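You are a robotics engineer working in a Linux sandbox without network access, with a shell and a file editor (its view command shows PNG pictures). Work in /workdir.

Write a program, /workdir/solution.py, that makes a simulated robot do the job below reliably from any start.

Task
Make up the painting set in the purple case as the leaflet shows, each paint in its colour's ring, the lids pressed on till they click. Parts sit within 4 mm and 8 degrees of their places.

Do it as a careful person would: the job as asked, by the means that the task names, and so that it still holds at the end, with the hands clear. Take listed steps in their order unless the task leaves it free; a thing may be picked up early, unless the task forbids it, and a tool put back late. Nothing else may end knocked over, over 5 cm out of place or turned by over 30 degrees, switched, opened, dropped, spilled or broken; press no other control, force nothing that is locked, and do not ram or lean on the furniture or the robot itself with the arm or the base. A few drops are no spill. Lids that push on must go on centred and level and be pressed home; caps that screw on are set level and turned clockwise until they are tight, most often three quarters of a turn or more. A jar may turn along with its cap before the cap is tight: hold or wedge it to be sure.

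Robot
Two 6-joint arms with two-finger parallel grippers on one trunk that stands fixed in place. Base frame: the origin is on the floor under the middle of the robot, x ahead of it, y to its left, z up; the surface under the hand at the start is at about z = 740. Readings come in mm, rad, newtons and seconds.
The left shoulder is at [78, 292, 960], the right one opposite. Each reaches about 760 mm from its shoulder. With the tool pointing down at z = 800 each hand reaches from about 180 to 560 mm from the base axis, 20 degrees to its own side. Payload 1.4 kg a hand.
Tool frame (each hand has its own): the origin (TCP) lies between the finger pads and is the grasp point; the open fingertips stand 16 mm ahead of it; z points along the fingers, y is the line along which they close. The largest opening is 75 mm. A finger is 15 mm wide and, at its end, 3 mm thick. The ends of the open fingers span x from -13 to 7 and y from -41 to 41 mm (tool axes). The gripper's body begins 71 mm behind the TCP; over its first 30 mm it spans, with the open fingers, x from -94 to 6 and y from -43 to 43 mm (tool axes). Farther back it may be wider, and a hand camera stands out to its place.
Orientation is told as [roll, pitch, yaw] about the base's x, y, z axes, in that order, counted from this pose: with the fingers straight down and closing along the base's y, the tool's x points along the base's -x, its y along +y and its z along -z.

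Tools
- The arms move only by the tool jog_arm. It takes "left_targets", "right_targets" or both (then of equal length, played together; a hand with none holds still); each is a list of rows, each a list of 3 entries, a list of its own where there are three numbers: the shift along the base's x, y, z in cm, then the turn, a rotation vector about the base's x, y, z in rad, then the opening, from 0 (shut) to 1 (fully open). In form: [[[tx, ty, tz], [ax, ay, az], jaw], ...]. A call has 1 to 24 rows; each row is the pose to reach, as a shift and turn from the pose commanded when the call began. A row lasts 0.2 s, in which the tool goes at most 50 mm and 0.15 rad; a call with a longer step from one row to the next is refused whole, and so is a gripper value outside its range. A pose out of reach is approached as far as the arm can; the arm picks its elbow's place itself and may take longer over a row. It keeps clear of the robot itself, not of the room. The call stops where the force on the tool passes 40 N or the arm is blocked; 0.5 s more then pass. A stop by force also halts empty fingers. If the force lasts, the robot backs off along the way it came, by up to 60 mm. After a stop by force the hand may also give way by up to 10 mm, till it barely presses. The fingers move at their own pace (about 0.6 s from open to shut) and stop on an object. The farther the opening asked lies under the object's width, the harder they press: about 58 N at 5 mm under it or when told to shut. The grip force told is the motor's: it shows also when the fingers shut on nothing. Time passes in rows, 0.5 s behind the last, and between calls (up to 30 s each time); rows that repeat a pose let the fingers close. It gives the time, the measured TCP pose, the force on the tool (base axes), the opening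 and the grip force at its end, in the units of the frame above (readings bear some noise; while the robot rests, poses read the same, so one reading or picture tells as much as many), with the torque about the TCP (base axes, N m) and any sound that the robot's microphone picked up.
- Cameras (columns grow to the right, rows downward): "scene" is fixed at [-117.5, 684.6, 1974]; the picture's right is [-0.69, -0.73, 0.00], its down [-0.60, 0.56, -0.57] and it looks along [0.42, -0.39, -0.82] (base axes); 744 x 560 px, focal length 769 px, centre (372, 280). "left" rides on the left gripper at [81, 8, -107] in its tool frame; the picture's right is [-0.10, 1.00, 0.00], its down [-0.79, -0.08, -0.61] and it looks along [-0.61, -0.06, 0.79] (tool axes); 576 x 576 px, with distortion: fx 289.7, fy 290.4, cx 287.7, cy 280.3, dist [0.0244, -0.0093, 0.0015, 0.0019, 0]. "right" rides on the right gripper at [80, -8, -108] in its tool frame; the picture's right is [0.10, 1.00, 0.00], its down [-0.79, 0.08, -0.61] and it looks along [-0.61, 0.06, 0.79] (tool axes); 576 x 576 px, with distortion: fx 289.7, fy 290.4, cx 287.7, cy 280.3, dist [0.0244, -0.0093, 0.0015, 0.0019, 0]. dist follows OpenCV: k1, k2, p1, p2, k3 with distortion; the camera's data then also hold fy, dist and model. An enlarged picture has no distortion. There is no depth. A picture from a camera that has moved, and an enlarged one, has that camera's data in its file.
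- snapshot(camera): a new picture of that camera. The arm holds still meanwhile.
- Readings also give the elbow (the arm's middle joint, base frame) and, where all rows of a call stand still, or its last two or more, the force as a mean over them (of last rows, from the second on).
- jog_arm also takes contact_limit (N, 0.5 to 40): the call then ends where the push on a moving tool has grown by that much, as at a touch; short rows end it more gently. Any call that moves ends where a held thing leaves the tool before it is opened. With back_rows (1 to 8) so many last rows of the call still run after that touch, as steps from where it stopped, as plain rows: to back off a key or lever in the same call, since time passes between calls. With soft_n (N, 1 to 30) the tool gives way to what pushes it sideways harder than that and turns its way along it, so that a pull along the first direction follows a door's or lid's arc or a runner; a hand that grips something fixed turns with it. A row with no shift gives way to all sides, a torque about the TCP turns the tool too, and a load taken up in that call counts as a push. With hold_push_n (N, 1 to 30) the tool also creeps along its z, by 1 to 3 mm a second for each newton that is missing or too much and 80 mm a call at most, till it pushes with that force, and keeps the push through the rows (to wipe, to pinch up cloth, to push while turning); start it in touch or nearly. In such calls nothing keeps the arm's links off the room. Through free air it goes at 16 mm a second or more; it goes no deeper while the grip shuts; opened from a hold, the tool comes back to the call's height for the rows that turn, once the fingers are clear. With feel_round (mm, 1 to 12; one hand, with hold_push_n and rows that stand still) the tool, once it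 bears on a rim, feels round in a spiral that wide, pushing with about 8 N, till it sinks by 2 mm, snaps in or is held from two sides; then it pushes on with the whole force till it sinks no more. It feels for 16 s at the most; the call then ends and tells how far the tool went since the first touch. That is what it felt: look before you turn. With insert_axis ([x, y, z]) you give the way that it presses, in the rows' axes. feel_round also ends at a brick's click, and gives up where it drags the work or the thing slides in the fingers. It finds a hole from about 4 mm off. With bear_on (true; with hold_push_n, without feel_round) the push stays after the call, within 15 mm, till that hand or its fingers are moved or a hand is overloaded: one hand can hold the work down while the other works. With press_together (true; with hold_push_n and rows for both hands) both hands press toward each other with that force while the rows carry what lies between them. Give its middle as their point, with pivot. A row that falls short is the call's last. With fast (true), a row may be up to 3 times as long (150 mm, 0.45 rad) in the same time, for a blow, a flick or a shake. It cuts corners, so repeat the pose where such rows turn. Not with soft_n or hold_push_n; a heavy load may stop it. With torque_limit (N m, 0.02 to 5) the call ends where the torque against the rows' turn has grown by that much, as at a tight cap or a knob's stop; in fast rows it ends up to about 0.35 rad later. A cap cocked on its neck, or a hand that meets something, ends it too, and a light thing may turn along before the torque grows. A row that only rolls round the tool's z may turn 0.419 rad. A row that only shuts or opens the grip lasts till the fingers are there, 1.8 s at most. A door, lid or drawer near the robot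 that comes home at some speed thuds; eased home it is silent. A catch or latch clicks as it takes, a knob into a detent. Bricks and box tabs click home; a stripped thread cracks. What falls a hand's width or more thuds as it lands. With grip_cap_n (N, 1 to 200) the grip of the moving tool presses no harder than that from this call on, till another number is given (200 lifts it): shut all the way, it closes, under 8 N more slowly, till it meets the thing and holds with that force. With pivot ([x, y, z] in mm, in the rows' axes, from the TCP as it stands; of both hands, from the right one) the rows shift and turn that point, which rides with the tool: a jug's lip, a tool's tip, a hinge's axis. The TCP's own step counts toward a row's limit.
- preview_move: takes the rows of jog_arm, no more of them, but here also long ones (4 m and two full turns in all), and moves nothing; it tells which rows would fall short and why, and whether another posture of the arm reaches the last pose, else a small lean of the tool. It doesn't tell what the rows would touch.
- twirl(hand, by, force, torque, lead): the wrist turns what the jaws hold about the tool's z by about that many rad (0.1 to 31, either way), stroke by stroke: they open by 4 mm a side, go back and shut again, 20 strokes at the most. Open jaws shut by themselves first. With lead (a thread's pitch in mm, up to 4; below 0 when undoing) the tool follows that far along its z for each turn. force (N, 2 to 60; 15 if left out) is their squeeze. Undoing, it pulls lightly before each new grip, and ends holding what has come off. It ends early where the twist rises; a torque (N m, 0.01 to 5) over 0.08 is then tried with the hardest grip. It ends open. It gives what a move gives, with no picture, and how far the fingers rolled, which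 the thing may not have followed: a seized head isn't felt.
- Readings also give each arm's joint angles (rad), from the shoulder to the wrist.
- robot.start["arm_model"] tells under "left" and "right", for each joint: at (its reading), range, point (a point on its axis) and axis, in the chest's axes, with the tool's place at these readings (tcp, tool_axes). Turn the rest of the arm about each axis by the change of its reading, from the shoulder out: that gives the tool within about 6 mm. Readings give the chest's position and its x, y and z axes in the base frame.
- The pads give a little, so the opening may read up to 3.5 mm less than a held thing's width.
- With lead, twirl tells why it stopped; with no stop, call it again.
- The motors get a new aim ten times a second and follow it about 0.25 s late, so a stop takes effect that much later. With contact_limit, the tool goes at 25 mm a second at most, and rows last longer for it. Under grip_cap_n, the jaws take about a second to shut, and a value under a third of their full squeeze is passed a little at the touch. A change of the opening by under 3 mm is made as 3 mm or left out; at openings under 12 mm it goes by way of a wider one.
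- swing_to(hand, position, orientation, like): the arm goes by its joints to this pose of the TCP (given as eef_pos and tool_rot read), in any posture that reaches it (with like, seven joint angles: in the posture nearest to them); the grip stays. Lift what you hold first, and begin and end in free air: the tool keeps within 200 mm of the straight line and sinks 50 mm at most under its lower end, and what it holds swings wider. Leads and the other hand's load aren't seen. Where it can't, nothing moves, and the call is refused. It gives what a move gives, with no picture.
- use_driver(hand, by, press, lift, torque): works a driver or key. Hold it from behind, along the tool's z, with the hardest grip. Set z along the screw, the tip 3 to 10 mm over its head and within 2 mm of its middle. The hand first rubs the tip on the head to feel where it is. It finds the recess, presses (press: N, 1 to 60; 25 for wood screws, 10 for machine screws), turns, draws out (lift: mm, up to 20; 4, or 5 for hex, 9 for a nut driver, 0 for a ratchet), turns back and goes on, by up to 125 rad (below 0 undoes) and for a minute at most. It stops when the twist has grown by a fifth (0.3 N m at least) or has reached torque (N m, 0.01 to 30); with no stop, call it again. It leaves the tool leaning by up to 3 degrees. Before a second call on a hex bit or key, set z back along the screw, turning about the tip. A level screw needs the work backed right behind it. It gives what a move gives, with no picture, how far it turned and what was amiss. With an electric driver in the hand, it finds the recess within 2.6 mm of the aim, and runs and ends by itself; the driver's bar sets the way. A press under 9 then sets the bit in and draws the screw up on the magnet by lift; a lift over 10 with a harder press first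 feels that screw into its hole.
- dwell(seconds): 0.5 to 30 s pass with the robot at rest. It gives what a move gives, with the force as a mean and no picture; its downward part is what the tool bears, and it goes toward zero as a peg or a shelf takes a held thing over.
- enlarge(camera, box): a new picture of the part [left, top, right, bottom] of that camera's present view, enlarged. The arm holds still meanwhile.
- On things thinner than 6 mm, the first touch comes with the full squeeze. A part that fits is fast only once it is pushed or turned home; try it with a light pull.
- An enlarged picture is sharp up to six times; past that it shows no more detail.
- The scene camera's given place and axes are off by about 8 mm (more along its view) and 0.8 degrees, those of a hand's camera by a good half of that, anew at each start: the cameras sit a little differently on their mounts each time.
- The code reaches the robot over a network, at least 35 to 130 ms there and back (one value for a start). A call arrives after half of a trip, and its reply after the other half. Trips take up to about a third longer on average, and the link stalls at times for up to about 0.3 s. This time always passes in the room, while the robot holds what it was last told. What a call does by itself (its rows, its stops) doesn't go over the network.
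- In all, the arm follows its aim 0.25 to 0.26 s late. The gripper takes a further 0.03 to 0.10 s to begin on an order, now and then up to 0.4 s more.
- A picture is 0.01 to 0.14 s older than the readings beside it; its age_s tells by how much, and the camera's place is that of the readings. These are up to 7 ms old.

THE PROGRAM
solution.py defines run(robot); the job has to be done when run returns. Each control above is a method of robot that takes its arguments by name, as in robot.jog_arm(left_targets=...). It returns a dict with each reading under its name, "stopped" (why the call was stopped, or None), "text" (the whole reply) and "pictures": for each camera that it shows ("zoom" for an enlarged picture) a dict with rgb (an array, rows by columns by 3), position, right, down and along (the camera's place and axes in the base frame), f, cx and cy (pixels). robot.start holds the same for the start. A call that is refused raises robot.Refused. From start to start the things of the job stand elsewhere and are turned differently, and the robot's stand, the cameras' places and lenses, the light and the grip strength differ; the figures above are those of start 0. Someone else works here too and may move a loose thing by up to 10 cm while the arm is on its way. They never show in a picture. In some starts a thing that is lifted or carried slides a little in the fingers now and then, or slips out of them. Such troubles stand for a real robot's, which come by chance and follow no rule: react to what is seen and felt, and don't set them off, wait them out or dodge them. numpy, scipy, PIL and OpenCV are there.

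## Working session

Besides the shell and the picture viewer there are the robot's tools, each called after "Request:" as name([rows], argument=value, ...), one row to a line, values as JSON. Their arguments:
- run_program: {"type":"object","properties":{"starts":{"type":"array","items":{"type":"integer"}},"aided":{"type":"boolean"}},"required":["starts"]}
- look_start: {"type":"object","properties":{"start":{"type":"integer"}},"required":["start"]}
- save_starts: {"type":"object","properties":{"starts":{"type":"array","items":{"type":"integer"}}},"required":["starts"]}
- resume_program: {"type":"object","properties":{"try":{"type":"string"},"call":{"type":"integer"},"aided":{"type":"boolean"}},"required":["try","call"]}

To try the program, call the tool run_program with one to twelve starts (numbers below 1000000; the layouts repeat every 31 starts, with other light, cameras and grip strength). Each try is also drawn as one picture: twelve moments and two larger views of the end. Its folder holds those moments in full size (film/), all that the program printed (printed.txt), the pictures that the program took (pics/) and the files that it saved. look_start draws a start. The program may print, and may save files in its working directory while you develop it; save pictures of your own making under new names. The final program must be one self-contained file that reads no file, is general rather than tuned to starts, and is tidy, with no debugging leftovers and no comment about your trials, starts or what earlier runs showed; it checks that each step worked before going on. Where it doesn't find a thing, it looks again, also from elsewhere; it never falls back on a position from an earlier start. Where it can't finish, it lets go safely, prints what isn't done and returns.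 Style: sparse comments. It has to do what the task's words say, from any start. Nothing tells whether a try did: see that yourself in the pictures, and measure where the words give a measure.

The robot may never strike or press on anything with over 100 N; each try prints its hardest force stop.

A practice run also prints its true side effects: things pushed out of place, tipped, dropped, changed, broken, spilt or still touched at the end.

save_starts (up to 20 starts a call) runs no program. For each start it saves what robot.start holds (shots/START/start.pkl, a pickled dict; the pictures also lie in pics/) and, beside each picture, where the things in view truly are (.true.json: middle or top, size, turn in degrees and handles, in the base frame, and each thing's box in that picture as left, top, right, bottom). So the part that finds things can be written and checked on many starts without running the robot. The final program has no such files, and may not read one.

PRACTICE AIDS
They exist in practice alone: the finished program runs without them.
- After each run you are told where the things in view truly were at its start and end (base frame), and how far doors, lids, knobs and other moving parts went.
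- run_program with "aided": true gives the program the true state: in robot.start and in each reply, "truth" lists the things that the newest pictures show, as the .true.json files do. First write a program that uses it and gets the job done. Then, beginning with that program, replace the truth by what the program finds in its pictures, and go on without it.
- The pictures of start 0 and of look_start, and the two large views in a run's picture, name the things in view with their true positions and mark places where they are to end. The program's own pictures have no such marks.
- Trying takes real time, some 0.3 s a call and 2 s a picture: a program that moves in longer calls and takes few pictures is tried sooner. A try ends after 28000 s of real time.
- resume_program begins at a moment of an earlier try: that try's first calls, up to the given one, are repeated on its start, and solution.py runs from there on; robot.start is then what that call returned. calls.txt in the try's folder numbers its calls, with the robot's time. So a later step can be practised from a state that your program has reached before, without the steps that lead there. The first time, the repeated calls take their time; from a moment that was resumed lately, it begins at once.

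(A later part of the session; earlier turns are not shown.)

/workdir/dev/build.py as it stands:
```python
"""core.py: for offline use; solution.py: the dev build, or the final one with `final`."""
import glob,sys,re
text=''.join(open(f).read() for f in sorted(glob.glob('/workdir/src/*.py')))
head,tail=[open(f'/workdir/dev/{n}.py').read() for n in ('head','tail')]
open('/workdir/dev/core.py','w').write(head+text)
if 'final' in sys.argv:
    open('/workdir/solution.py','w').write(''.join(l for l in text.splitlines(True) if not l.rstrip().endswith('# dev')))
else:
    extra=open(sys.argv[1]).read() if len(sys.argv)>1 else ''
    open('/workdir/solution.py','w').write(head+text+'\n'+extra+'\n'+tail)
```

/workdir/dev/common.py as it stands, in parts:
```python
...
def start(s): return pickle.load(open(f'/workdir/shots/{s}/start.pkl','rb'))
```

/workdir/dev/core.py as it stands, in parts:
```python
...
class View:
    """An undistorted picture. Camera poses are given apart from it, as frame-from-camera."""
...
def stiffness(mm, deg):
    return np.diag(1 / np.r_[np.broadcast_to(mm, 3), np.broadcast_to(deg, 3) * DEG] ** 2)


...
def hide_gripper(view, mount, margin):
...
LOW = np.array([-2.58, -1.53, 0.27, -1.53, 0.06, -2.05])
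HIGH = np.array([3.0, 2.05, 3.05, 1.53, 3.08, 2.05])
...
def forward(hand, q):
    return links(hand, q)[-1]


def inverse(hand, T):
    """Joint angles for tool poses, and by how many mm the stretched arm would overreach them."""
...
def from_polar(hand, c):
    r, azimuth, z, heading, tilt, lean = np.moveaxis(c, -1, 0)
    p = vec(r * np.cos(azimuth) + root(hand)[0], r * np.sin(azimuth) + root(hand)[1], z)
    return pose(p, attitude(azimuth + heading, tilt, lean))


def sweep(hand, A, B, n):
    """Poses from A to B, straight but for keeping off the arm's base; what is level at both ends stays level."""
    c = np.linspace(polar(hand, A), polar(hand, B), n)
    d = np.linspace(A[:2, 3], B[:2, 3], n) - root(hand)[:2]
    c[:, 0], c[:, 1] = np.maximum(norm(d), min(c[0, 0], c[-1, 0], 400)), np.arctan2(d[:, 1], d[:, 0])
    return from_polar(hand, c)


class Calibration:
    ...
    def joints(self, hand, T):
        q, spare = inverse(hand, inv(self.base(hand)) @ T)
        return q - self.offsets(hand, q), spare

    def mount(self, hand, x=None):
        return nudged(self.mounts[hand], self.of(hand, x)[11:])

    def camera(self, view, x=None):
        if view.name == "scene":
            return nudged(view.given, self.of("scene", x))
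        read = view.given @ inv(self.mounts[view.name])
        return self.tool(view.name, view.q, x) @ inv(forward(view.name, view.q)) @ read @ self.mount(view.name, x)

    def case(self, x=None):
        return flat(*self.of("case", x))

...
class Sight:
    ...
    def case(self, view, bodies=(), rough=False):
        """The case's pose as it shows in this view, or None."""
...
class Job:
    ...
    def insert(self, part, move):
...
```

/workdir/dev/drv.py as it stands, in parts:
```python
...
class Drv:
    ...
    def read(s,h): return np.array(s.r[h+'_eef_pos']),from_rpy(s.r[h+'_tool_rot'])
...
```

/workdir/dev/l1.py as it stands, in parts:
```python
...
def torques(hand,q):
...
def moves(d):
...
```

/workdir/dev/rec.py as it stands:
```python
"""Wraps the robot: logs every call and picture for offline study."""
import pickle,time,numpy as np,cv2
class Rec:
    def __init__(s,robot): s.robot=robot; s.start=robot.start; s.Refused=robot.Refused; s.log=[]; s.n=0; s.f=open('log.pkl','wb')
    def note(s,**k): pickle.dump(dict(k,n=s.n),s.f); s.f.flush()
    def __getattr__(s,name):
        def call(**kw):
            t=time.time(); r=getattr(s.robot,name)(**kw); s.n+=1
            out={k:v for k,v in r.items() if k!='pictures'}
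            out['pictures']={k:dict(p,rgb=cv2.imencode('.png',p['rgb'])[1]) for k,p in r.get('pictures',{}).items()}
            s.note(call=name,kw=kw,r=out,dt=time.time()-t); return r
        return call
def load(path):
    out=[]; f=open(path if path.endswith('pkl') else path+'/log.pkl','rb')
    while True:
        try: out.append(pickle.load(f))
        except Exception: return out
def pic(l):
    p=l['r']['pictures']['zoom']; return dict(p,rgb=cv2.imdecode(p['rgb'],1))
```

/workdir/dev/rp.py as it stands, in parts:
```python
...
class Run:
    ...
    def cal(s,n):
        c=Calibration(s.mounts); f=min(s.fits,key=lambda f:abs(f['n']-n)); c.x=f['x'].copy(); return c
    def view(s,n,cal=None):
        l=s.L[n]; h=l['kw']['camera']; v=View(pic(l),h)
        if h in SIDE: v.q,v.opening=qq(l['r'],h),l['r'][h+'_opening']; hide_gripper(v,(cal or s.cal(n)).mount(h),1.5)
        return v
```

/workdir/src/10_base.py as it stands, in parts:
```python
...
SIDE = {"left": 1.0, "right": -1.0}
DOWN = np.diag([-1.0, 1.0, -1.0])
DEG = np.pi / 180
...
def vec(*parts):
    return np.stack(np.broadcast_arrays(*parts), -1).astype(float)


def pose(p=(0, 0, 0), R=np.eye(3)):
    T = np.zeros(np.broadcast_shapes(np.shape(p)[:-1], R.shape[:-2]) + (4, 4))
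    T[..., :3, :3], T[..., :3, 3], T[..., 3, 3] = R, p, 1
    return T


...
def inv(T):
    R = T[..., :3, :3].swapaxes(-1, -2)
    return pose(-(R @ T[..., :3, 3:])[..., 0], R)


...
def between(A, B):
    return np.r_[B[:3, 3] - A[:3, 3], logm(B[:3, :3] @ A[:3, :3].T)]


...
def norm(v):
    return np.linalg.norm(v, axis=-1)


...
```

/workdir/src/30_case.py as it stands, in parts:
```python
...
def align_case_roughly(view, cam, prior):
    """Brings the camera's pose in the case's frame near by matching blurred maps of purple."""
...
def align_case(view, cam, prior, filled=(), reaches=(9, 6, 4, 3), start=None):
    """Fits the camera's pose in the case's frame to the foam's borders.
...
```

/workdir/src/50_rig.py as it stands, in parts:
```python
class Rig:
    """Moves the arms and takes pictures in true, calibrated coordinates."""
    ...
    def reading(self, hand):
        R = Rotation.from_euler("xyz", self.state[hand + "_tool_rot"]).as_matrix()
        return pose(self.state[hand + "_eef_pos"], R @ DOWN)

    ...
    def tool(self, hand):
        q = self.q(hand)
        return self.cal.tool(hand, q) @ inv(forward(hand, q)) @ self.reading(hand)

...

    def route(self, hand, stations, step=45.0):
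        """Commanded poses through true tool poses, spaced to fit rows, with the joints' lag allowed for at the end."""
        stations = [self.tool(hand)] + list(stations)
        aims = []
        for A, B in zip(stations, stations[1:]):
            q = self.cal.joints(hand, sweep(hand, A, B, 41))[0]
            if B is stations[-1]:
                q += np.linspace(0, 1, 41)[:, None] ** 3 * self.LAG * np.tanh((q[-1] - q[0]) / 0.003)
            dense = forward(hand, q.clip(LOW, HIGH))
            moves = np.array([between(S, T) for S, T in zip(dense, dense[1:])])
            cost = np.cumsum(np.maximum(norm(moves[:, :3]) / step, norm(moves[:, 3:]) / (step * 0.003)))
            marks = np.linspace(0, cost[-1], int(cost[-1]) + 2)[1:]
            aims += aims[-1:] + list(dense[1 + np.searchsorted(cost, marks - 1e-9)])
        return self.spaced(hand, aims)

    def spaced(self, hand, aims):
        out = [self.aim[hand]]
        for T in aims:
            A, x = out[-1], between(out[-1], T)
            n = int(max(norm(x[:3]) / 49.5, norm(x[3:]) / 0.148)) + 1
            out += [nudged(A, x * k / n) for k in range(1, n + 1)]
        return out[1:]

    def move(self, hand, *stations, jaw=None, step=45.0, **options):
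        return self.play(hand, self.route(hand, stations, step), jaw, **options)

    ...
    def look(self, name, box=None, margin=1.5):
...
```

```bash
cd /workdir && sed -n 106,111p runs/012_start6/calls.txt | cut -c1-220; cat > /tmp/a.py <<'EOF'
import sys; sys.path.insert(0,'/workdir/dev')
from rp import *; from l1 import moves
R=Run('012_start6')
M={l['n']:(h,Q) for h,Q,q0,q1,l in moves(R.d)}
for n in [9,22,24,28,43,103,105,109]:
    l=R.L[n]; h=l['kw']['camera']; cal=R.cal(min(n,100)); v=R.view(n,cal)
    cam=cal.camera(v); e0=inv(cal.case())@cam
    eye=align_case_roughly(v,e0,stiffness(40,10)); eye,H,good,share=align_case(v,eye,stiffness(10,3))
    seen=cal.case()@eye; Ts=seen@inv(cal.mount(h))
    print(n,'clock',R.L[n-2]['r'].get('clock'),R.L[n-1]['r']['clock'],'rows',len(M[n-1][1])-1,'seen q - read',(cal.joints(h,Ts)[0]-v.q)*1000)
    for Q in M[n-1][1][-4:]: print('    row',(Q-v.q)*1000)
EOF
python3 /tmp/a.py
```

```text
106 165.4 s jog_arm
107 166.3 s jog_arm
108 169.4 s jog_arm
109 169.5 s enlarge
110 170.9 s jog_arm
111 176.3 s jog_arm
9 clock None 12.4 rows 11 seen q - read [-2.37  0.72 -2.16  6.88 -2.2   0.89]
    row [  -5.95 -109.14  122.34  -84.82   -9.25 -344.94]
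    row [  -2.82  -64.56   73.68  -52.51   -2.8  -217.42]
    row [  0.16 -20.96  25.32 -19.83  -0.26 -89.5 ]
    row [  2.46  10.96 -10.43   4.38  -0.75   6.71]
22 clock None 33.1 rows 10 seen q - read [ -1.67 -10.69  -4.08 -10.63  -2.66  -4.95]
    row [  68.21 -333.    525.15 -419.98  101.74  470.29]
    row [  39.46 -238.02  392.28 -309.83   52.71  302.68]
    row [  12.86 -115.17  203.89 -159.48   13.45  128.75]
    row [ -5.5   15.2  -14.8   -0.47  -8.32  -5.01]
24 clock None 35.0 rows 5 seen q - read [-4.43 13.02 12.52  8.74 -9.14 -6.73]
    row [  54.62  329.72 -602.22  537.74    3.22 -404.75]
    row [  34.53  204.16 -374.89  344.97   -6.8  -264.03]
    row [  14.69   87.08 -168.9   158.16   -6.07 -120.1 ]
    row [ -2.09 -11.14  -0.94  -0.9    4.35   6.84]
28 clock None 39.7 rows 5 seen q - read [ 5.72  5.18 -1.78  3.95  3.48  3.8 ]
    row [  59.79 -422.49  760.54 -600.37   58.17 -369.54]
    row [  40.56 -290.05  529.66 -402.78   46.91 -233.41]
    row [  19.52 -140.65  261.95 -193.12   23.19 -101.58]
    row [ -0.06  21.95 -38.98  17.57  -6.43   9.5 ]
43 clock 78.3 81.5 rows 12 seen q - read [ -1.77 -11.58  89.46 -15.66   1.38  -0.28]
    row [ -29.41 -531.08  827.5  -314.47  200.1   297.05]
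    row [ -16.56 -386.96  637.25 -265.69  132.87  198.36]
    row [  -6.1  -215.1   380.49 -167.93   63.52   97.82]
    row [  2.92  36.27 -48.21  33.43  -6.51  -5.79]
103 clock None 157.8 rows 7 seen q - read [ -3.08 -27.63  97.32 -30.63   4.44   6.33]
    row [ 232.39 -274.09  518.74 -201.39    0.58  203.04]
    row [ 143.17 -205.72  394.28 -155.86    2.11  131.42]
    row [  60.02 -110.95  218.1   -84.33    2.31   58.7 ]
    row [-4.61  3.66 -0.15 11.87  1.51 -2.52]
105 clock None 159.8 rows 5 seen q - read [  2.93 -66.05 135.78 -68.13   1.59  -0.97]
    row [  59.43   45.84 -143.31  149.68  172.05 -281.02]
    row [  38.03   63.32 -187.9   153.44  107.05 -185.88]
    row [  16.56   18.87 -103.52   77.29   45.2   -86.49]
    row [ -1.94 -40.33  14.25 -23.78  -4.92   5.31]
109 clock 166.3 169.4 rows 8 seen q - read [ -27.12   11.63 -205.04   21.73   -3.07  -49.79]
    row [-171.51  370.44 -404.76   21.37   20.49 -286.85]
    row [-125.9   244.4  -232.15  -18.93    8.26 -182.17]
    row [-64.79 115.55 -75.91 -43.07  -5.51 -80.32]
    row [ -0.01   9.22  36.3  -48.65 -17.48  -0.6 ]
```

```bash
cd /workdir && cp solution.py /tmp/sol_keep.py && cat > solution.py <<'EOF'
import sys; sys.path.insert(0,'/workdir/dev')
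from rec import Rec
def run(robot):
    robot=Rec(robot); print(robot.start['left_joint angles'],robot.start['clock'])
    for k in range(3):
        r=robot.enlarge(camera='left',box=[0,0,576,576]); p=r['pictures']['zoom']; print(p['age_s'],p['position'])
    r=robot.dwell(seconds=0.5); print(r['left_joint angles'],r['clock'])
    r=robot.enlarge(camera='left',box=[0,0,576,576]); p=r['pictures']['zoom']; print(p['age_s'],p['position'])
    r=robot.dwell(seconds=2); print(r['left_joint angles'],r['clock'])
    r=robot.enlarge(camera='left',box=[0,0,576,576]); p=r['pictures']['zoom']; print(p['age_s'],p['position'])
    r=robot.snapshot(camera='left'); print(r['text'])
EOF
```

```text
(no output)
```

Request:
resume_program(try="runs/012_start6", call=42)

```text
start 6: the program ran to its end; ended at 86 s after 8 calls; force stops 0; side effects: none; picture: runs/013_start6/film.png
truly, at the start (base frame, mm): painting set case middle [419.0, 75.0, 749.0], turned -90.0 degrees; chunky plaster star middle [629.0, 511.0, 749.0], turned -34.0 degrees; chunky plaster butterfly middle [607.0, 71.0, 749.0], turned 142.0 degrees; chunky plaster daisy middle [295.0, 531.0, 749.0], turned -39.0 degrees; chunky plaster frog middle [581.0, 198.0, 749.0], turned 118.0 degrees; chunky plaster heart middle [251.0, 171.0, 749.0], turned 8.0 degrees; chunky plaster paw middle [551.0, 441.0, 751.0], turned 137.0 degrees; red paint pot middle [502.0, -152.0, 755.0], turned -141.0 degrees; yellow paint pot middle [378.0, -234.0, 755.0], turned -24.0 degrees; green paint pot middle [627.0, -52.0, 755.0], turned -46.0 degrees; blue paint pot middle [264.0, 47.0, 755.0], turned -75.0 degrees; pink paint pot middle [252.0, -224.0, 755.0], turned -60.0 degrees; chunky paint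 brush middle [272.0, 400.0, 757.0], turned -174.0 degrees; chunky paint brush middle [316.0, 405.0, 757.0], turned -174.0 degrees; paint pot lid middle [249.0, -68.0, 746.0], turned 59.0 degrees; paint pot lid middle [660.0, -230.0, 746.0], turned -151.0 degrees
truly, at the end (base frame, mm): painting set case middle [419.0, 75.0, 749.0], turned -90.0 degrees; chunky plaster star middle [629.0, 511.0, 749.0], turned -34.0 degrees; chunky plaster butterfly middle [607.0, 71.0, 749.0], turned 142.0 degrees; chunky plaster daisy middle [295.0, 531.0, 749.0], turned -39.0 degrees; chunky plaster frog middle [581.0, 198.0, 749.0], turned 118.0 degrees; chunky plaster heart middle [251.0, 171.0, 749.0], turned 8.0 degrees; chunky plaster paw middle [551.0, 441.0, 751.0], turned 137.0 degrees; red paint pot middle [502.0, -152.0, 755.0], turned -141.0 degrees; yellow paint pot middle [378.0, -234.0, 755.0], turned -24.0 degrees; green paint pot middle [627.0, -52.0, 755.0], turned -46.0 degrees; blue paint pot middle [264.0, 47.0, 755.0], turned -75.0 degrees; pink paint pot middle [252.0, -224.0, 755.0], turned -60.0 degrees; chunky paint brush middle [272.0, 400.0, 757.0], turned -174.0 degrees; chunky paint brush middle [316.0, 405.0, 757.0], turned -174.0 degrees; paint pot lid middle [660.0, -230.0, 746.0], turned -151.0 degrees; paint pot lid middle [469.0, -226.0, 746.0], turned 77.0 degrees
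[0.323, 1.169, 0.0, 0.691, 0.86, 1.063, -0.965] 81.5
0.025 [581.9 192.1 864.7]
0.048 [581.8 191.9 867.9]
0.038 [583.8 190.9 867.2]
[0.325, 1.176, 0.0, 0.693, 0.869, 1.063, -0.965] 82.9
0.051 [579.4 192.6 859.9]
[0.326, 1.176, 0.0, 0.693, 0.869, 1.063, -0.965] 85.5
0.04 [579.5 192.4 860. ]
taken
```

```bash
cd /workdir && cat > /tmp/a.py <<'EOF'
import sys; sys.path.insert(0,'/workdir/dev')
from rp import *
R=Run('012_start6'); cal=R.cal(46); h='left'
for l in load('runs/013_start6'):
    if l['call']!='enlarge': continue
    v=View(pic(l),h); v.q=inverse(h,v.given@inv(R.mounts[h]))[0]; v.opening=58; hide_gripper(v,cal.mount(h),1.5)
    cam=cal.camera(v); e0=inv(cal.case())@cam
    eye=align_case_roughly(v,e0,stiffness(40,10)); eye,H,good,share=align_case(v,eye,stiffness(10,3))
    seen=cal.case()@eye; y=between(cam,seen); q=cal.joints(h,seen@inv(cal.mount(h)))[0]
    print(l['r']['pictures']['zoom']['age_s'],'read',v.q*1000,'seen-read',(q-v.q)*1000,y[:3],y[3:]/DEG,good,round(share,2))
EOF
python3 /tmp/a.py
```

```text
0.025 read [ 323.8 1178.2  670.1  870.7 1063.2 -962. ] seen-read [ -2.5 -21.3 111.4 -27.1   1.2  -3.3] [-13.9   6.5 -16.7] [1.2 3.2 0. ] 263 0.81
0.048 read [ 324.2 1169.2  675.4  870.1 1063.2 -962.1] seen-read [ -2.9 -12.4 104.6 -20.4   1.2  -3.2] [-14.5   6.9 -19.3] [1.4 3.6 0.1] 263 0.81
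0.038 read [ 324.8 1179.2  658.8  870.6 1063.5 -962. ] seen-read [ -3.5 -20.8 114.8 -15.3   0.7  -2.9] [-16.4   7.8 -17.7] [1.5 4.  0.1] 264 0.81
0.051 read [ 324.4 1186.6  671.7  878.3 1063.4 -962. ] seen-read [ -3.2 -30.9  62.5 -26.8   1.1  -3.6] [-3.4  3.2 -0.3] [0.1 0.  0. ] 243 0.83
0.04 read [ 324.7 1186.7  671.2  878.  1063.5 -961.9] seen-read [ -3.2 -31.4  63.3 -27.1   1.   -3.7] [-3.4  3.2 -0.2] [0.1 0.  0. ] 243 0.83
```

```bash
cd /workdir && python3 - <<'EOF'
s=open('src/50_rig.py').read()
a=s.index('    def route(self'); b=s.index('    def spaced(self')
s=s[:a]+'''    def route(self, hand, stations, step=45.0):
        """Commanded poses through true tool poses, eased in and out, with the joints' lag allowed for at the end."""
        stations = [self.tool(hand)] + list(stations)
        aims, share = [], np.linspace(0, 1, 41)
        for A, B in zip(stations, stations[1:]):
            q = self.cal.joints(hand, sweep(hand, A, B, len(share)))[0]
            if A is stations[0]:
                q += (1 - share[:, None]) ** 2 * (inverse(hand, self.aim[hand])[0] - q[0])
            if B is stations[-1]:
                q += share[:, None] ** 2 * self.LAG * np.tanh((q[-1] - q[-9]) / 0.0008)
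            q = q.clip(LOW, HIGH)
            dense = forward(hand, q)
            moves = np.array([between(S, T) for S, T in zip(dense, dense[1:])])
            cost = np.r_[0, np.cumsum(np.max([norm(moves[:, :3]) / step, norm(moves[:, 3:]) / 0.14,
                                              abs(np.diff(q, axis=0)).max(1) / self.PACE], 0) + 1e-6)]
            k = np.arange(int(cost[-1] + 2.6)) + 0.5
            marks = np.cumsum(np.minimum(np.minimum(k, k[::-1]) / 2.2, 1))
            aims += list(forward(hand, vec(*[np.interp(marks / marks[-1] * cost[-1], cost, c) for c in q.T])))
        return self.spaced(hand, aims)

'''+s[b:]
s=s.replace('''/ 1000

''','''/ 1000
    PACE = 0.2

''',1)
open('src/50_rig.py','w').write(s)
EOF
cat > dev/e1.py <<'EOF'
def _run(self):
    import pickle
    from rp import Run
    R=Run('012_start6'); c=R.cal(46); rig=self.rig; self.cal.x=c.x; self.cal.mounts=c.mounts; h='left'; self.hand=h; rig.parked['right']=True
    rig.aim[h]=pose(R.L[41]['kw']['position'],Rotation.from_euler('xyz',R.L[41]['kw']['orientation']).as_matrix()@DOWN)
    P=[[560,-28,830,-40,35,0],[250,-37,830,60,0,0],[500,-10,820,-80,0,0],[330,-35,830,0,10,0]]
    for pace in (0.25,0.15):
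        rig.PACE=pace
        for p in P:
            t=rig.state['clock']; T=from_polar(h,np.array(p)*[1,DEG,1,DEG,DEG,DEG]); rig.move(h,T); out=[]
            print(pace,'took',round(rig.state['clock']-t,1))
            for k in range(3):
                v=rig.look(h); cam=self.cal.camera(v)
                eye=align_case_roughly(v,inv(c.case())@cam,stiffness(40,10)); eye,H,good,share=align_case(v,eye,stiffness(10,3))
                y=between(cam,c.case()@eye); print('   err',y[:3],y[3:]/DEG,good,'off',between(T,rig.tool(h))[:3],'moved',between(rig.reading(h)@c.mounts[h],v.given)[:3])
                rig.state=rig.robot.dwell(seconds=0.5)
Job.run=_run
_init=Rig.__init__
def _ri(self,robot):
    import pickle
    robot.start['pictures']=pickle.load(open('/workdir/shots/6/start.pkl','rb'))['pictures']; _init(self,robot)
Rig.__init__=_ri
EOF
python3 dev/build.py dev/e1.py
```

```text
(no output)
```

Request:
resume_program(try="runs/012_start6", call=41)

```text
start 6: the program ran to its end; ended at 134 s after 56 calls; force stops 0; side effects: none; picture: runs/014_start6/film.png
truly, at the start (base frame, mm): painting set case middle [419.0, 75.0, 749.0], turned -90.0 degrees; chunky plaster star middle [629.0, 511.0, 749.0], turned -34.0 degrees; chunky plaster butterfly middle [607.0, 71.0, 749.0], turned 142.0 degrees; chunky plaster daisy middle [295.0, 531.0, 749.0], turned -39.0 degrees; chunky plaster frog middle [581.0, 198.0, 749.0], turned 118.0 degrees; chunky plaster heart middle [251.0, 171.0, 749.0], turned 8.0 degrees; chunky plaster paw middle [551.0, 441.0, 751.0], turned 137.0 degrees; red paint pot middle [502.0, -152.0, 755.0], turned -141.0 degrees; yellow paint pot middle [378.0, -234.0, 755.0], turned -24.0 degrees; green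 paint pot middle [627.0, -52.0, 755.0], turned -46.0 degrees; blue paint pot middle [264.0, 47.0, 755.0], turned -75.0 degrees; pink paint pot middle [252.0, -224.0, 755.0], turned -60.0 degrees; chunky paint brush middle [272.0, 400.0, 757.0], turned -174.0 degrees; chunky paint brush middle [316.0, 405.0, 757.0], turned -174.0 degrees; paint pot lid middle [249.0, -68.0, 746.0], turned 59.0 degrees; paint pot lid middle [660.0, -230.0, 746.0], turned -151.0 degrees
truly, at the end (base frame, mm): painting set case middle [419.0, 75.0, 749.0], turned -90.0 degrees; chunky plaster star middle [629.0, 511.0, 749.0], turned -34.0 degrees; chunky plaster butterfly middle [607.0, 71.0, 749.0], turned 142.0 degrees; chunky plaster daisy middle [295.0, 531.0, 749.0], turned -39.0 degrees; chunky plaster frog middle [581.0, 198.0, 749.0], turned 118.0 degrees; chunky plaster heart middle [251.0, 171.0, 749.0], turned 8.0 degrees; chunky plaster paw middle [551.0, 441.0, 751.0], turned 137.0 degrees; red paint pot middle [502.0, -152.0, 755.0], turned -141.0 degrees; yellow paint pot middle [378.0, -234.0, 755.0], turned -24.0 degrees; green paint pot middle [627.0, -52.0, 755.0], turned -46.0 degrees; blue paint pot middle [264.0, 47.0, 755.0], turned -75.0 degrees; pink paint pot middle [252.0, -224.0, 755.0], turned -60.0 degrees; chunky paint brush middle [272.0, 400.0, 757.0], turned -174.0 degrees; chunky paint brush middle [316.0, 405.0, 757.0], turned -174.0 degrees; paint pot lid middle [249.0, -68.0, 746.0], turned 59.0 degrees; paint pot lid middle [660.0, -230.0, 746.0], turned -151.0 degrees
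0.25 took 3.2
   err [-0.2  2.1 -0. ] [ 0.  -0.1  0.1] 207 off [-0.2 -0.9  1. ] moved [1.2 0.  0.4]
   err [-0.3  1.9  0.1] [ 0.  -0.1  0.1] 207 off [-0.1 -0.8  1. ] moved [1.2 0.1 0.2]
   err [-0.2  1.8  0.2] [ 0.  -0.1  0.1] 207 off [-0.1 -0.9  1. ] moved [1.2 0.2 0.2]
0.25 took 3.4
   err [-0.7 -0.9 -0.2] [ 0.1 -0.1 -0.3] 394 off [ 1. -0. -0.] moved [-0.6  0.2  0.1]
   err [-0.7 -0.9 -0.2] [ 0.  -0.1 -0.3] 394 off [ 1.   0.1 -0. ] moved [-0.6  0.2  0.1]
   err [-0.8 -0.9 -0.2] [ 0.  -0.1 -0.3] 392 off [ 1.   0.2 -0. ] moved [-0.5  0.1  0.1]
0.25 took 3.8
   err [-1.4 -1.5  0.8] [-0.   0.  -0.2] 333 off [-2.2  0.2  1.2] moved [ 1.1 -0.   0.3]
   err [-1.4 -1.5  0.7] [-0.   0.  -0.2] 333 off [-2.1  0.3  1.3] moved [ 1.  -0.   0.3]
   err [-1.4 -1.5  0.8] [ 0.   0.  -0.2] 333 off [-2.1  0.3  1.3] moved [ 1.  -0.   0.3]
0.25 took 2.4
   err [ 0.1  0.5 -0.6] [-0.2 -0.2 -0. ] 541 off [-2.5  2.6  0.1] moved [-0.1  0.3  0.3]
   err [ 0.2  0.6 -0.4] [-0.1 -0.1 -0. ] 541 off [-2.9  2.4  0.4] moved [-0.1  0.3 -0.1]
   err [ 0.2  0.5 -0.4] [-0.1 -0.1 -0. ] 540 off [-2.9  2.3  0.4] moved [-0.1  0.4 -0.1]
0.15 took 2.2
   err [-0.6 -0.4  0.4] [ 0.  -0.1 -0.2] 205 off [ 0.4 -0.3  0.4] moved [ 0.8 -0.1  0. ]
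   err [-0.6 -0.5  0.3] [ 0.  -0.1 -0.2] 206 off [ 0.6 -0.2  0.5] moved [ 0.8 -0.  -0.1]
   err [-0.7 -0.4  0.4] [ 0.  -0.1 -0.2] 206 off [ 0.6 -0.2  0.5] moved [ 0.9 -0.  -0.1]
0.15 took 3.3
   err [-1.1 -0.9 -0.2] [ 0.1 -0.1 -0.3] 383 off [-1.3  0.6 -0.6] moved [-0.6 -0.   0.1]
   err [-1.  -0.9 -0.2] [ 0.1 -0.1 -0.3] 381 off [-1.4  0.7 -0.6] moved [-0.7  0.1  0.1]
   err [-1.  -0.9 -0.2] [ 0.1 -0.1 -0.3] 382 off [-1.4  0.7 -0.6] moved [-0.7  0.2  0.1]
0.15 took 4.0
   err [-1.4 -1.5  0.8] [-0.   0.  -0.2] 326 off [ 1.3 -0.2 -0.2] moved [ 1.2  0.1 -0.1]
   err [-1.5 -1.5  0.9] [ 0.   0.1 -0.2] 325 off [ 1.4 -0.2 -0.1] moved [ 1.2  0.2 -0.2]
   err [-1.5 -1.5  0.9] [ 0.   0.1 -0.2] 326 off [ 1.4 -0.2 -0.1] moved [ 1.2  0.2 -0.2]
0.15 took 2.8
   err [ 0.1  0.9 -0.5] [-0.2 -0.1 -0. ] 552 off [ 1.1 -0.5  0.3] moved [0.3 0.1 0.3]
   err [-0.   0.8 -0.5] [-0.1 -0.1 -0. ] 549 off [ 1.  -0.5  0.2] moved [0.3 0.1 0.3]
   err [-0.1  0.8 -0.5] [-0.1 -0.1 -0. ] 549 off [ 1.  -0.5  0.2] moved [0.3 0.1 0.3]
[56] clock 133.60
```

```bash
cd /workdir && cat > dev/tr.py <<'EOF'
"""tr.py RUN: changes in the true state along an aided run"""
import sys; sys.path.insert(0,'/workdir/dev')
from rec import *; import glob
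d=glob.glob('/workdir/runs/'+sys.argv[1]+'*')[0]; seen={}
for l in load(d):
    for t in l.get('r',{}).get('truth') or []:
        k=t['name']; v=tuple(t['centre'])+(t['yaw'],)
        if len(sys.argv)>2 and not any(a in k for a in sys.argv[2:]): continue
        if v not in seen.setdefault(k,[]):
            if seen[k]: print(l['n'],k,v,{a:b for a,b in t.items() if a not in('name','centre','yaw','box','size')})
            seen[k].append(v)
EOF
python3 dev/tr.py 012_start6 case star; python3 - <<'EOF'
import sys; sys.path.insert(0,'/workdir/dev')
from rp import *
R=Run('012_start6')
print(R.L[109]['r'].get('truth'), R.L[108]['r'].get('truth'))
for n in range(286,303): print(n,R.L[n]['call'],R.L[n]['r'].get('left_force'),R.L[n]['r']['left_opening'],[x for x in R.L[n]['r']['text'].split('\n') if not x.startswith(('left','right','chest'))])
EOF
grep -v -e '^chest' -e '^right joints' -e '^stops' -e '^left joints' runs/012_start6/printed.txt | cut -c1-100 | sed -n '/\[272\]/,$p' | grep -v settle | head -60
```

```text
76 chunky plaster star (622.0, 507.0, 749.0, -37.0) {'tilt': 0, 'foot_top_z': [740.0, 758.0]}
106 painting set case (416.0, 74.0, 749.0, -89.0) {'tilt': 0, 'foot_top_z': [740.0, 758.0]}
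384 painting set case (427.0, 81.0, 749.0, -88.0) {'tilt': 0, 'foot_top_z': [740.0, 758.0]}
[{'name': 'painting set case', 'centre': [416.0, 74.0, 749.0], 'size': [320.0, 208.0, 18.0], 'yaw': -89.0, 'tilt': 0, 'foot_top_z': [740.0, 758.0]}, {'name': 'chunky plaster star', 'centre': [622.0, 507.0, 749.0], 'size': [43.0, 41.0, 18.0], 'yaw': -37.0, 'tilt': 0, 'foot_top_z': [740.0, 758.0]}, {'name': 'chunky plaster butterfly', 'centre': [607.0, 71.0, 749.0], 'size': [53.0, 43.0, 19.0], 'yaw': 142.0, 'tilt': 0, 'foot_top_z': [740.0, 759.0]}, {'name': 'chunky plaster daisy', 'centre': [420.0, 7.0, 757.0], 'size': [43.0, 40.0, 18.0], 'yaw': -149.0, 'tilt': 0, 'foot_top_z': [748.0, 766.0]}, {'name': 'chunky plaster frog', 'centre': [581.0, 198.0, 749.0], 'size': [50.0, 37.0, 18.0], 'yaw': 118.0, 'tilt': 0, 'foot_top_z': [740.0, 758.0]}, {'name': 'chunky plaster heart', 'centre': [251.0, 171.0, 749.0], 'size': [53.0, 54.0, 18.0], 'yaw': 8.0, 'tilt': 0, 'foot_top_z': [740.0, 758.0]}, {'name': 'chunky plaster paw', 'centre': [358.0, 5.0, 757.0], 'size': [42.0, 47.0, 18.0], 'yaw': -89.0, 'tilt': 0, 'foot_top_z': [748.0, 766.0]}, {'name': 'red paint pot', 'centre': [502.0, -152.0, 755.0], 'size': [30.0, 30.0, 30.0], 'yaw': -141.0, 'tilt': 0, 'foot_top_z': [740.0, 770.0]}, {'name': 'yellow paint pot', 'centre': [378.0, -234.0, 755.0], 'size': [30.0, 30.0, 30.0], 'yaw': -24.0, 'tilt': 0, 'foot_top_z': [740.0, 770.0]}, {'name': 'green paint pot', 'centre': [627.0, -52.0, 755.0], 'size': [30.0, 30.0, 30.0], 'yaw': -46.0, 'tilt': 0, 'foot_top_z': [740.0, 770.0]}, {'name': 'blue paint pot', 'centre': [264.0, 47.0, 755.0], 'size': [30.0, 30.0, 30.0], 'yaw': -75.0, 'tilt': 0, 'foot_top_z': [740.0, 770.0]}, {'name': 'pink paint pot', 'centre': [252.0, -224.0, 755.0], 'size': [30.0, 30.0, 30.0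], 'yaw': -60.0, 'tilt': 0, 'foot_top_z': [740.0, 770.0]}, {'name': 'chunky paint brush', 'centre': [272.0, 400.0, 757.0], 'size': [10.0, 10.0, 125.0], 'yaw': -174.0, 'tilt': 90, 'foot_top_z': [752.0, 762.0]}, {'name': 'chunky paint brush', 'centre': [316.0, 405.0, 757.0], 'size': [10.0, 10.0, 125.0], 'yaw': -174.0, 'tilt': 90, 'foot_top_z': [752.0, 762.0]}, {'name': 'paint pot lid', 'centre': [249.0, -68.0, 746.0], 'size': [36.0, 36.0, 12.0], 'yaw': 59.0, 'tilt': 0, 'foot_top_z': [740.0, 752.0]}, {'name': 'paint pot lid', 'centre': [660.0, -230.0, 746.0], 'size': [36.0, 36.0, 12.0], 'yaw': -151.0, 'tilt': 0, 'foot_top_z': [740.0, 752.0]}] [{'name': 'painting set case', 'centre': [416.0, 74.0, 749.0], 'size': [320.0, 208.0, 18.0], 'yaw': -89.0, 'tilt': 0, 'foot_top_z': [740.0, 758.0]}, {'name': 'chunky plaster star', 'centre': [622.0, 507.0, 749.0], 'size': [43.0, 41.0, 18.0], 'yaw': -37.0, 'tilt': 0, 'foot_top_z': [740.0, 758.0]}, {'name': 'chunky plaster butterfly', 'centre': [607.0, 71.0, 749.0], 'size': [53.0, 43.0, 19.0], 'yaw': 142.0, 'tilt': 0, 'foot_top_z': [740.0, 759.0]}, {'name': 'chunky plaster daisy', 'centre': [420.0, 7.0, 757.0], 'size': [43.0, 40.0, 18.0], 'yaw': -149.0, 'tilt': 0, 'foot_top_z': [748.0, 766.0]}, {'name': 'chunky plaster frog', 'centre': [581.0, 198.0, 749.0], 'size': [50.0, 37.0, 18.0], 'yaw': 118.0, 'tilt': 0, 'foot_top_z': [740.0, 758.0]}, {'name': 'chunky plaster heart', 'centre': [251.0, 171.0, 749.0], 'size': [53.0, 54.0, 18.0], 'yaw': 8.0, 'tilt': 0, 'foot_top_z': [740.0, 758.0]}, {'name': 'chunky plaster paw', 'centre': [358.0, 5.0, 757.0], 'size': [42.0, 47.0, 18.0], 'yaw': -89.0, 'tilt': 0, 'foot_top_z': [748.0, 766.0]}, {'name': 'red paint pot', 'centre': [502.0, -152.0, 755.0], 'size': [30.0, 30.0, 30.0], 'yaw': -141.0, 'tilt':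 0, 'foot_top_z': [740.0, 770.0]}, {'name': 'yellow paint pot', 'centre': [378.0, -234.0, 755.0], 'size': [30.0, 30.0, 30.0], 'yaw': -24.0, 'tilt': 0, 'foot_top_z': [740.0, 770.0]}, {'name': 'green paint pot', 'centre': [627.0, -52.0, 755.0], 'size': [30.0, 30.0, 30.0], 'yaw': -46.0, 'tilt': 0, 'foot_top_z': [740.0, 770.0]}, {'name': 'blue paint pot', 'centre': [264.0, 47.0, 755.0], 'size': [30.0, 30.0, 30.0], 'yaw': -75.0, 'tilt': 0, 'foot_top_z': [740.0, 770.0]}, {'name': 'pink paint pot', 'centre': [252.0, -224.0, 755.0], 'size': [30.0, 30.0, 30.0], 'yaw': -60.0, 'tilt': 0, 'foot_top_z': [740.0, 770.0]}, {'name': 'chunky paint brush', 'centre': [272.0, 400.0, 757.0], 'size': [10.0, 10.0, 125.0], 'yaw': -174.0, 'tilt': 90, 'foot_top_z': [752.0, 762.0]}, {'name': 'chunky paint brush', 'centre': [316.0, 405.0, 757.0], 'size': [10.0, 10.0, 125.0], 'yaw': -174.0, 'tilt': 90, 'foot_top_z': [752.0, 762.0]}, {'name': 'paint pot lid', 'centre': [249.0, -68.0, 746.0], 'size': [36.0, 36.0, 12.0], 'yaw': 59.0, 'tilt': 0, 'foot_top_z': [740.0, 752.0]}, {'name': 'paint pot lid', 'centre': [660.0, -230.0, 746.0], 'size': [36.0, 36.0, 12.0], 'yaw': -151.0, 'tilt': 0, 'foot_top_z': [740.0, 752.0]}]
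286 enlarge [2.7, -1.2, -1.0] 34.7 ['5.58 times; it has an f, cx and cy of its own']
287 enlarge [2.7, -1.2, -1.0] 34.7 ['1.01 times; it has an f, cx and cy of its own']
288 jog_arm [6.4, -1.2, 0.0] 34.7 ['clock: 383.5', 'stops so far: 1, the hardest at 40 N']
289 jog_arm [0.1, 0.1, 1.0] 34.7 ['clock: 384.2', 'stops so far: 1, the hardest at 40 N']
290 jog_arm [-1.2, 0.7, -2.5] 34.7 ['clock: 385.0', 'stops so far: 1, the hardest at 40 N']
291 jog_arm [1.1, -1.0, 0.3] 34.7 ['clock: 385.8', 'stops so far: 1, the hardest at 40 N']
292 enlarge [1.1, -1.0, 0.3] 34.7 ['1.01 times; it has an f, cx and cy of its own']
293 jog_arm [-1.9, 0.4, 0.6] 34.7 ['clock: 387.7', 'stops so far: 1, the hardest at 40 N']
294 jog_arm [-1.1, -0.2, 0.1] 34.4 ['clock: 389.0', 'stops so far: 1, the hardest at 40 N']
295 jog_arm [0.8, -0.3, 0.7] 34.4 ['clock: 390.1', 'stops so far: 1, the hardest at 40 N']
296 jog_arm [-1.1, 0.8, 3.0] 34.4 ['clock: 391.3', 'stops so far: 1, the hardest at 40 N']
297 jog_arm [-1.0, -0.7, 6.6] 34.4 ['clock: 392.5', 'stops so far: 1, the hardest at 40 N']
298 jog_arm [-2.0, 0.2, 9.8] 34.4 ['clock: 393.6', 'stops so far: 1, the hardest at 40 N']
299 jog_arm [-7.5, 2.1, 1.3] 34.4 ['clock: 394.6', 'stops so far: 1, the hardest at 40 N']
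300 jog_arm [-2.3, 1.0, -0.1] 42.3 ['clock: 395.9', 'stops so far: 1, the hardest at 40 N']
301 jog_arm [7.0, -3.0, -1.1] 42.3 ['clock: 397.1', 'stops so far: 1, the hardest at 40 N']
302 enlarge [7.0, -3.0, -1.1] 42.3 ['6.00 times; it has an f, cx and cy of its own']
[272] placed [1.  6.4 9.7] [ -8.3 -11.3   0.1] 0.44
[272] PLAN lid [249.2 -73.6] left 0.00 red 0.00
[274] lying lid [-2.1 -0.1 -1. ] 738.95 0.84 1.00
[274] PLAN lid [247.1 -73.8] left 0.00 red 0.25
[277] lying lid [1.4 0.7 0.1] 739.08 0.97 1.00
[282] gripped [ 0.2 -1.4 -2.4] 34.70 34.96 21.80
[283] in hand [ 1.  -0.3  0.4] [-0.4  0.6 -0. ] 0.91 0.62
[286] in hand [0.  0.1 0.2] [-0.5 -0.2  0. ] 0.93 0.61
[287] case left 269 0.93 4.33
[291] over [0.9 0.6 0.6] [ 0.  -0.2  0.1]
[293] down [2.  0.7 5.3] [-1.9, 0.4, 0.6]
[295] pressed [ 2.1  1.1 -5.1] [0.8, -0.3, 0.7] ]
[296] pressed [  2.7   0.7 -12.1] [-1.1, 0.8, 3.0] joints allow a turn about the tool's z of: [0.698
[297] pressed [  3.    0.9 -12.9] [-1.0, -0.7, 6.6] joints allow a turn about the tool's z of: [0.69
[298] pressed [  3.3   1.  -14. ] [-2.0, 0.2, 9.8] low a turn about the tool's z of: [0.698, -3.316]
[302] placed [ 1.  -1.4  2. ] [-1.   1.4  0. ] 0.10
[302] PLAN lid [ 318.7 -146.2] left 0.00 yellow 4.00
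[304] lying lid [-2.  -0.  -0.7] 739.32 0.93 1.00
[304] PLAN lid [ 316.7 -146.2] left 0.00 yellow 4.00
[307] lying lid [ 0.3 -0.2 -0.2] 739.10 0.92 1.00
[311] gripped [ 0.1 -0.2  0.4] 33.90 34.97 25.00
[312] in hand [ 0.6 -0.   0.2] [-0.1  0.9  0. ] 0.99 0.58
[315] in hand [0.  0.2 0.4] [-0.6 -0.   0. ] 0.87 0.56
[316] case left 295 0.81 4.69
[320] over [ 0.2  0.1 -0.5] [ 0.2 -0.  -0. ]
[322] down [ 1.  -0.9 12.6] [1.0, -1.0, 4.3]
[324] pressed [ 1.4 -0.8 12. ] [-1.8, 0.4, 7.0] joints allow a turn about the tool's z of: [0.873, -
[325] pressed [ 1.  -0.6 11. ] [-3.5, -0.1, 10.0] llow a turn about the tool's z of: [0.873, -3.316]
[326] pressed [ 1.4 -0.8 10.1] [-1.9, -0.5, 13.8] low a turn about the tool's z of: [0.873, -3.316]
[327] pressed [ 8.1 -4.   6.1] [-2.5, -1.3, 15.9] low a turn about the tool's z of: [0.873, -3.316]
[331] placed [ 1.1 -2.5 -9.1] [ -6.8 -12.6   0.1] 0.64
[331] PLAN lid [ 468.4 -232.3] right 10.00 pink 5.51
[336] lying lid [0.7 3.5 2.3] 742.33 0.93 1.00
[336] PLAN lid [ 469.1 -228.9] right 10.00 pink 4.01
[339] lying lid [ 0.1 -0.9  0.5] 742.79 0.93 1.00
[341] gripped [-0.8 -0.1 -0.2] 33.90 34.96 25.80
[342] in hand [ 0.3 -0.6 -0.1] [-0.1 -0.6  0. ] 0.99 0.62
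[345] in hand [ 0.  0. -0.] [ 0.3 -0.   0. ] 1.00 0.62
[346] case right 126 0.88 4.41
[350] over [-0.3  1.3  0.7] [-0.3 -0.2  0.5]
[352] down [0.8 1.2 0.3] [-2.6, -2.4, 1.6]
[354] pressed [ 0.7  1.2 -0.1] [1.3, 0.8, 4.4] joints allow a turn about the tool's z of: [1.571, -2
[355] pressed [ 0.6  1.2 -0.5] [-0.8, -1.4, 7.9] joints allow a turn about the tool's z of: [1.571, 
[356] pressed [ 1.   1.5 -0.9] [-4.1, -3.3, 10.5] oints allow a turn about the tool's z of: [1.571, 
[357] pressed [ 0.8  1.4 -1.5] [0.1, -0.6, 13.4] oints allow a turn about the tool's z of: [1.571, -
[361] placed [3.  0.7 1.7] [0.3 0.5 0. ] 0.98
[361] PLAN lid [ 659.2 -237.6] right 34.00 green 5.18
[363] lying lid [4.6 2.5 5.2] 745.20 0.91 1.00
[363] PLAN lid [ 663.7 -235.1] right 34.00 green 5.18
[366] lying lid [-1.   0.9 -1. ] 744.20 0.99 1.00
[368] gripped [-0.7  0.4  0.2] 34.20 34.97 21.80
[369] in hand [ 0.1 -0.6  0.7] [ 0.  -0.8 -0. ] 1.00 0.71
[372] in hand [-1.   0.1  0.5] [-0.1  0.4  0. ] 0.80 0.71
[373] case right 163 0.84 3.80
[377] over [ 2.1 -1.   1.7] [ 0.1 -0.1 -0.4]
[379] down [ 1.2 -0.4  9.7] [2.5, 3.9, 4.1]
[381] pressed [ 0.7 -0.3  8.8] [-1.8, -0.8, 8.0] low a turn about the tool's z of: [1.396, -2.793]
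[382] pressed [ 0.9 -0.8  7.4] [-2.4, -0.6, 9.5] low a turn about the tool's z of: [1.396, -2.793]
[383] pressed [ 2.8 -0.7  3.7] [-5.6, -4.4, 11.6] low a turn about the tool's z of: [1.396, -2.793]
[384] pressed [15.1  6.4  2.1] [-5.1, -5.7, 9.9] low a turn about the tool's z of: [1.396, -2.793]
```

```bash
cd /workdir && cat > dev/l2.py <<'EOF'
import sys; sys.path.insert(0,'/workdir/dev')
from rp import *; from l1 import moves,torques
def jac(h,q):
    T=forward(h,q); return np.array([between(T,forward(h,q+1e-6*np.eye(6)[j]))/1e-6 for j in range(6)]).T*np.r_[[1e-3]*3,[1]*3][:,None]
def rows(names):
    for name in names:
        R=Run(name)
        for h,Q,q0,q1,l in moves(R.d):
            r=l['r']; w=np.r_[r[h+'_force'],r[h+'_ft_torque']]
            yield dict(n=l['n'],h=h,Q=Q,q0=q0,q1=q1,tau=jac(h,q1).T@w,g=torques(h,q1),w=w,name=name)
if __name__=='__main__':
    D=list(rows(['012_start6','012_start21']))
    for name in ('012_start6','012_start21'):
      for h in SIDE:
        E=[d for d in D if d['name']==name and d['h']==h and len(d['Q'])<6]
        held=np.array([d['Q'][-1]-d['q1'] for d in E]); tau=np.array([d['tau'] for d in E]); g=np.array([d['g'] for d in E])
        for j in range(6):
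            A=np.c_[held[:,j],np.ones(len(E)),g[:,j]]; x=np.linalg.lstsq(A,-tau[:,j],rcond=None)[0]
            print(name,h,j,len(E),'K %.1f c %.2f g %.3f'%tuple(x),'res %.3f of %.3f'%((A@x+tau[:,j]).std(),tau[:,j].std()))
    for d in D:
        if d['name']=='012_start6' and (178<=d['n']<=186 or 237<=d['n']<=242 or 261<=d['n']<=266):
            print(d['n'],len(d['Q'])-1,'dcmd',(d['Q'][-1]-d['Q'][0])*1000,'dq',(d['q1']-d['q0'])*1000,'held',(d['Q'][-1]-d['q1'])*1000)
EOF
python3 dev/l2.py
```

```text
012_start6 left 0 152 K 5.6 c -0.06 g 0.000 res 0.320 of 0.321
012_start6 left 1 152 K 37.0 c -0.60 g 0.028 res 0.906 of 1.093
012_start6 left 2 152 K 13.6 c -0.34 g 0.084 res 1.213 of 1.237
012_start6 left 3 152 K 3.3 c 0.06 g -0.066 res 0.966 of 0.969
012_start6 left 4 152 K -0.1 c 0.00 g -0.180 res 0.121 of 0.122
012_start6 left 5 152 K 3.8 c -0.04 g 0.634 res 0.135 of 0.136
012_start6 right 0 34 K 36.1 c -0.12 g 0.000 res 0.497 of 0.504
012_start6 right 1 34 K 58.6 c -3.46 g 0.352 res 0.985 of 1.894
012_start6 right 2 34 K 29.1 c -3.31 g 0.792 res 1.413 of 1.480
012_start6 right 3 34 K 19.4 c 0.43 g 0.390 res 1.233 of 1.315
012_start6 right 4 34 K 21.6 c -0.15 g -1.481 res 0.145 of 0.198
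012_start6 right 5 34 K 10.8 c -0.05 g -0.424 res 0.137 of 0.147
012_start21 left 0 90 K 0.7 c -0.08 g 0.000 res 0.313 of 0.313
012_start21 left 1 90 K 39.1 c 0.43 g -0.052 res 0.805 of 0.887
012_start21 left 2 90 K 27.7 c 1.18 g -0.293 res 1.370 of 1.418
012_start21 left 3 90 K 9.0 c -0.01 g -0.598 res 1.152 of 1.171
012_start21 left 4 90 K -4.1 c 0.01 g 0.315 res 0.109 of 0.111
012_start21 left 5 90 K 7.1 c -0.03 g 1.463 res 0.153 of 0.159
012_start21 right 0 97 K 0.1 c 0.10 g 0.000 res 0.288 of 0.288
012_start21 right 1 97 K 15.9 c 0.47 g 0.001 res 1.674 of 1.858
012_start21 right 2 97 K 1.7 c 1.53 g -0.294 res 1.089 of 1.104
012_start21 right 3 97 K 5.1 c -0.03 g 1.203 res 0.704 of 0.736
012_start21 right 4 97 K 9.0 c -0.01 g 0.590 res 0.129 of 0.139
012_start21 right 5 97 K 0.0 c -0.01 g -1.395 res 0.117 of 0.118
178 4 dcmd [ -7.88  10.36  65.29 -77.71  -5.84  28.8 ] dq [ -7.   9.  70. -86.  -4.  22.] held [ -2.7    4.96   8.14  -9.67 -15.72   8.79]
179 1 dcmd [  5.59  -7.64   5.14  -6.67 -11.72   5.29] dq [  0.  -3. -16.   6. -10.  11.] held [  2.89   0.33  29.29 -22.33 -17.44   3.08]
180 1 dcmd [  1.9    6.39  21.14 -12.67  -1.72 -10.97] dq [  5.  -4.  51. -32.   0.  -2.] held [ -0.21  10.71  -0.57  -3.   -19.16  -5.9 ]
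181 1 dcmd [ -6.86   6.01 -31.8   24.13  -1.72  -3.71] dq [ -2.   2. -38.  25.   0.  -5.] held [ -5.07  14.72   5.63  -3.87 -20.88  -4.61]
183 8 dcmd [  0.68  10.36  28.22 -42.57  17.88   7.51] dq [  0.  14.   7. -25.  12.   3.] held [ -4.39  11.08  26.85 -21.44 -14.99  -0.1 ]
184 10 dcmd [ 0.    1.96  2.19 -4.15  0.    0.  ] dq [-5. -4. 10. -9. -2.  0.] held [  0.61  17.04  19.04 -16.59 -12.99  -0.1 ]
185 10 dcmd [ 0.    1.99  2.13 -4.12  0.    0.  ] dq [ 2. -1.  0. -3.  0.  2.] held [ -1.39  20.04  21.16 -17.71 -12.99  -2.1 ]
186 10 dcmd [ 0.    2.03  2.06 -4.09  0.    0.  ] dq [-2.  0.  2. -4. -3.  0.] held [  0.61  22.07  21.22 -17.8   -9.99  -2.1 ]
237 5 dcmd [  3.27  29.74  50.19 -81.47   3.36  30.17] dq [ -1.  33.  32. -71.  -3.  21.] held [  8.98   1.52  39.11 -31.85  18.13  11.36]
238 1 dcmd [  5.58 -10.5   36.11 -28.85  14.14   7.86] dq [  1.  -3.  48. -35.  10.   3.] held [ 13.57  -5.98  27.23 -25.71  22.27  16.21]
239 1 dcmd [  4.58  -1.5  -16.69  10.95   4.14   4.86] dq [ 6. -5.  2. -2.  2. 11.] held [ 12.15  -2.48   8.54 -12.76  24.41  10.07]
240 1 dcmd [ -7.11  10.29 -18.69  12.95   2.14 -11.74] dq [ -4.  -2. -15.   9.   9.  -4.] held [ 9.05  9.81  4.86 -8.82 17.54  2.33]
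242 7 dcmd [ -3.64  16.15  23.24 -33.54 -28.25  -5.92] dq [  0.  12.   8. -21. -19.  -7.] held [  5.4   13.96  20.1  -21.35   8.3    3.41]
261 5 dcmd [ 10.65  29.06  48.85 -87.39  17.94  36.8 ] dq [  2.  25.  56. -89.  12.  30.] held [ 13.53   5.66  28.98 -36.62  21.27  13.91]
262 1 dcmd [  9.53  -3.44  25.98 -33.62  17.27  10.41] dq [ 10.   0.  30. -34.  16.  12.] held [ 13.07   2.22  24.96 -36.24  22.54  12.33]
263 1 dcmd [-3.25 -2.53 -8.82  2.12  1.27 -6.74] dq [ 0.  0. -2. -3.  5. -3.] held [  9.82  -0.31  18.14 -31.11  18.81   8.59]
264 1 dcmd [ -3.25  -1.86  -6.66   8.17 -10.12   1.41] dq [ -1.   0. -14.  10.  -2.   3.] held [  7.57  -2.16  25.48 -32.95  10.69   7.  ]
266 7 dcmd [ -5.7   34.65   1.67 -15.76 -14.29 -10.26] dq [ -6.   7.   5. -10. -17.  -7.] held [  7.88  25.48  22.15 -38.7   13.39   3.74]
```

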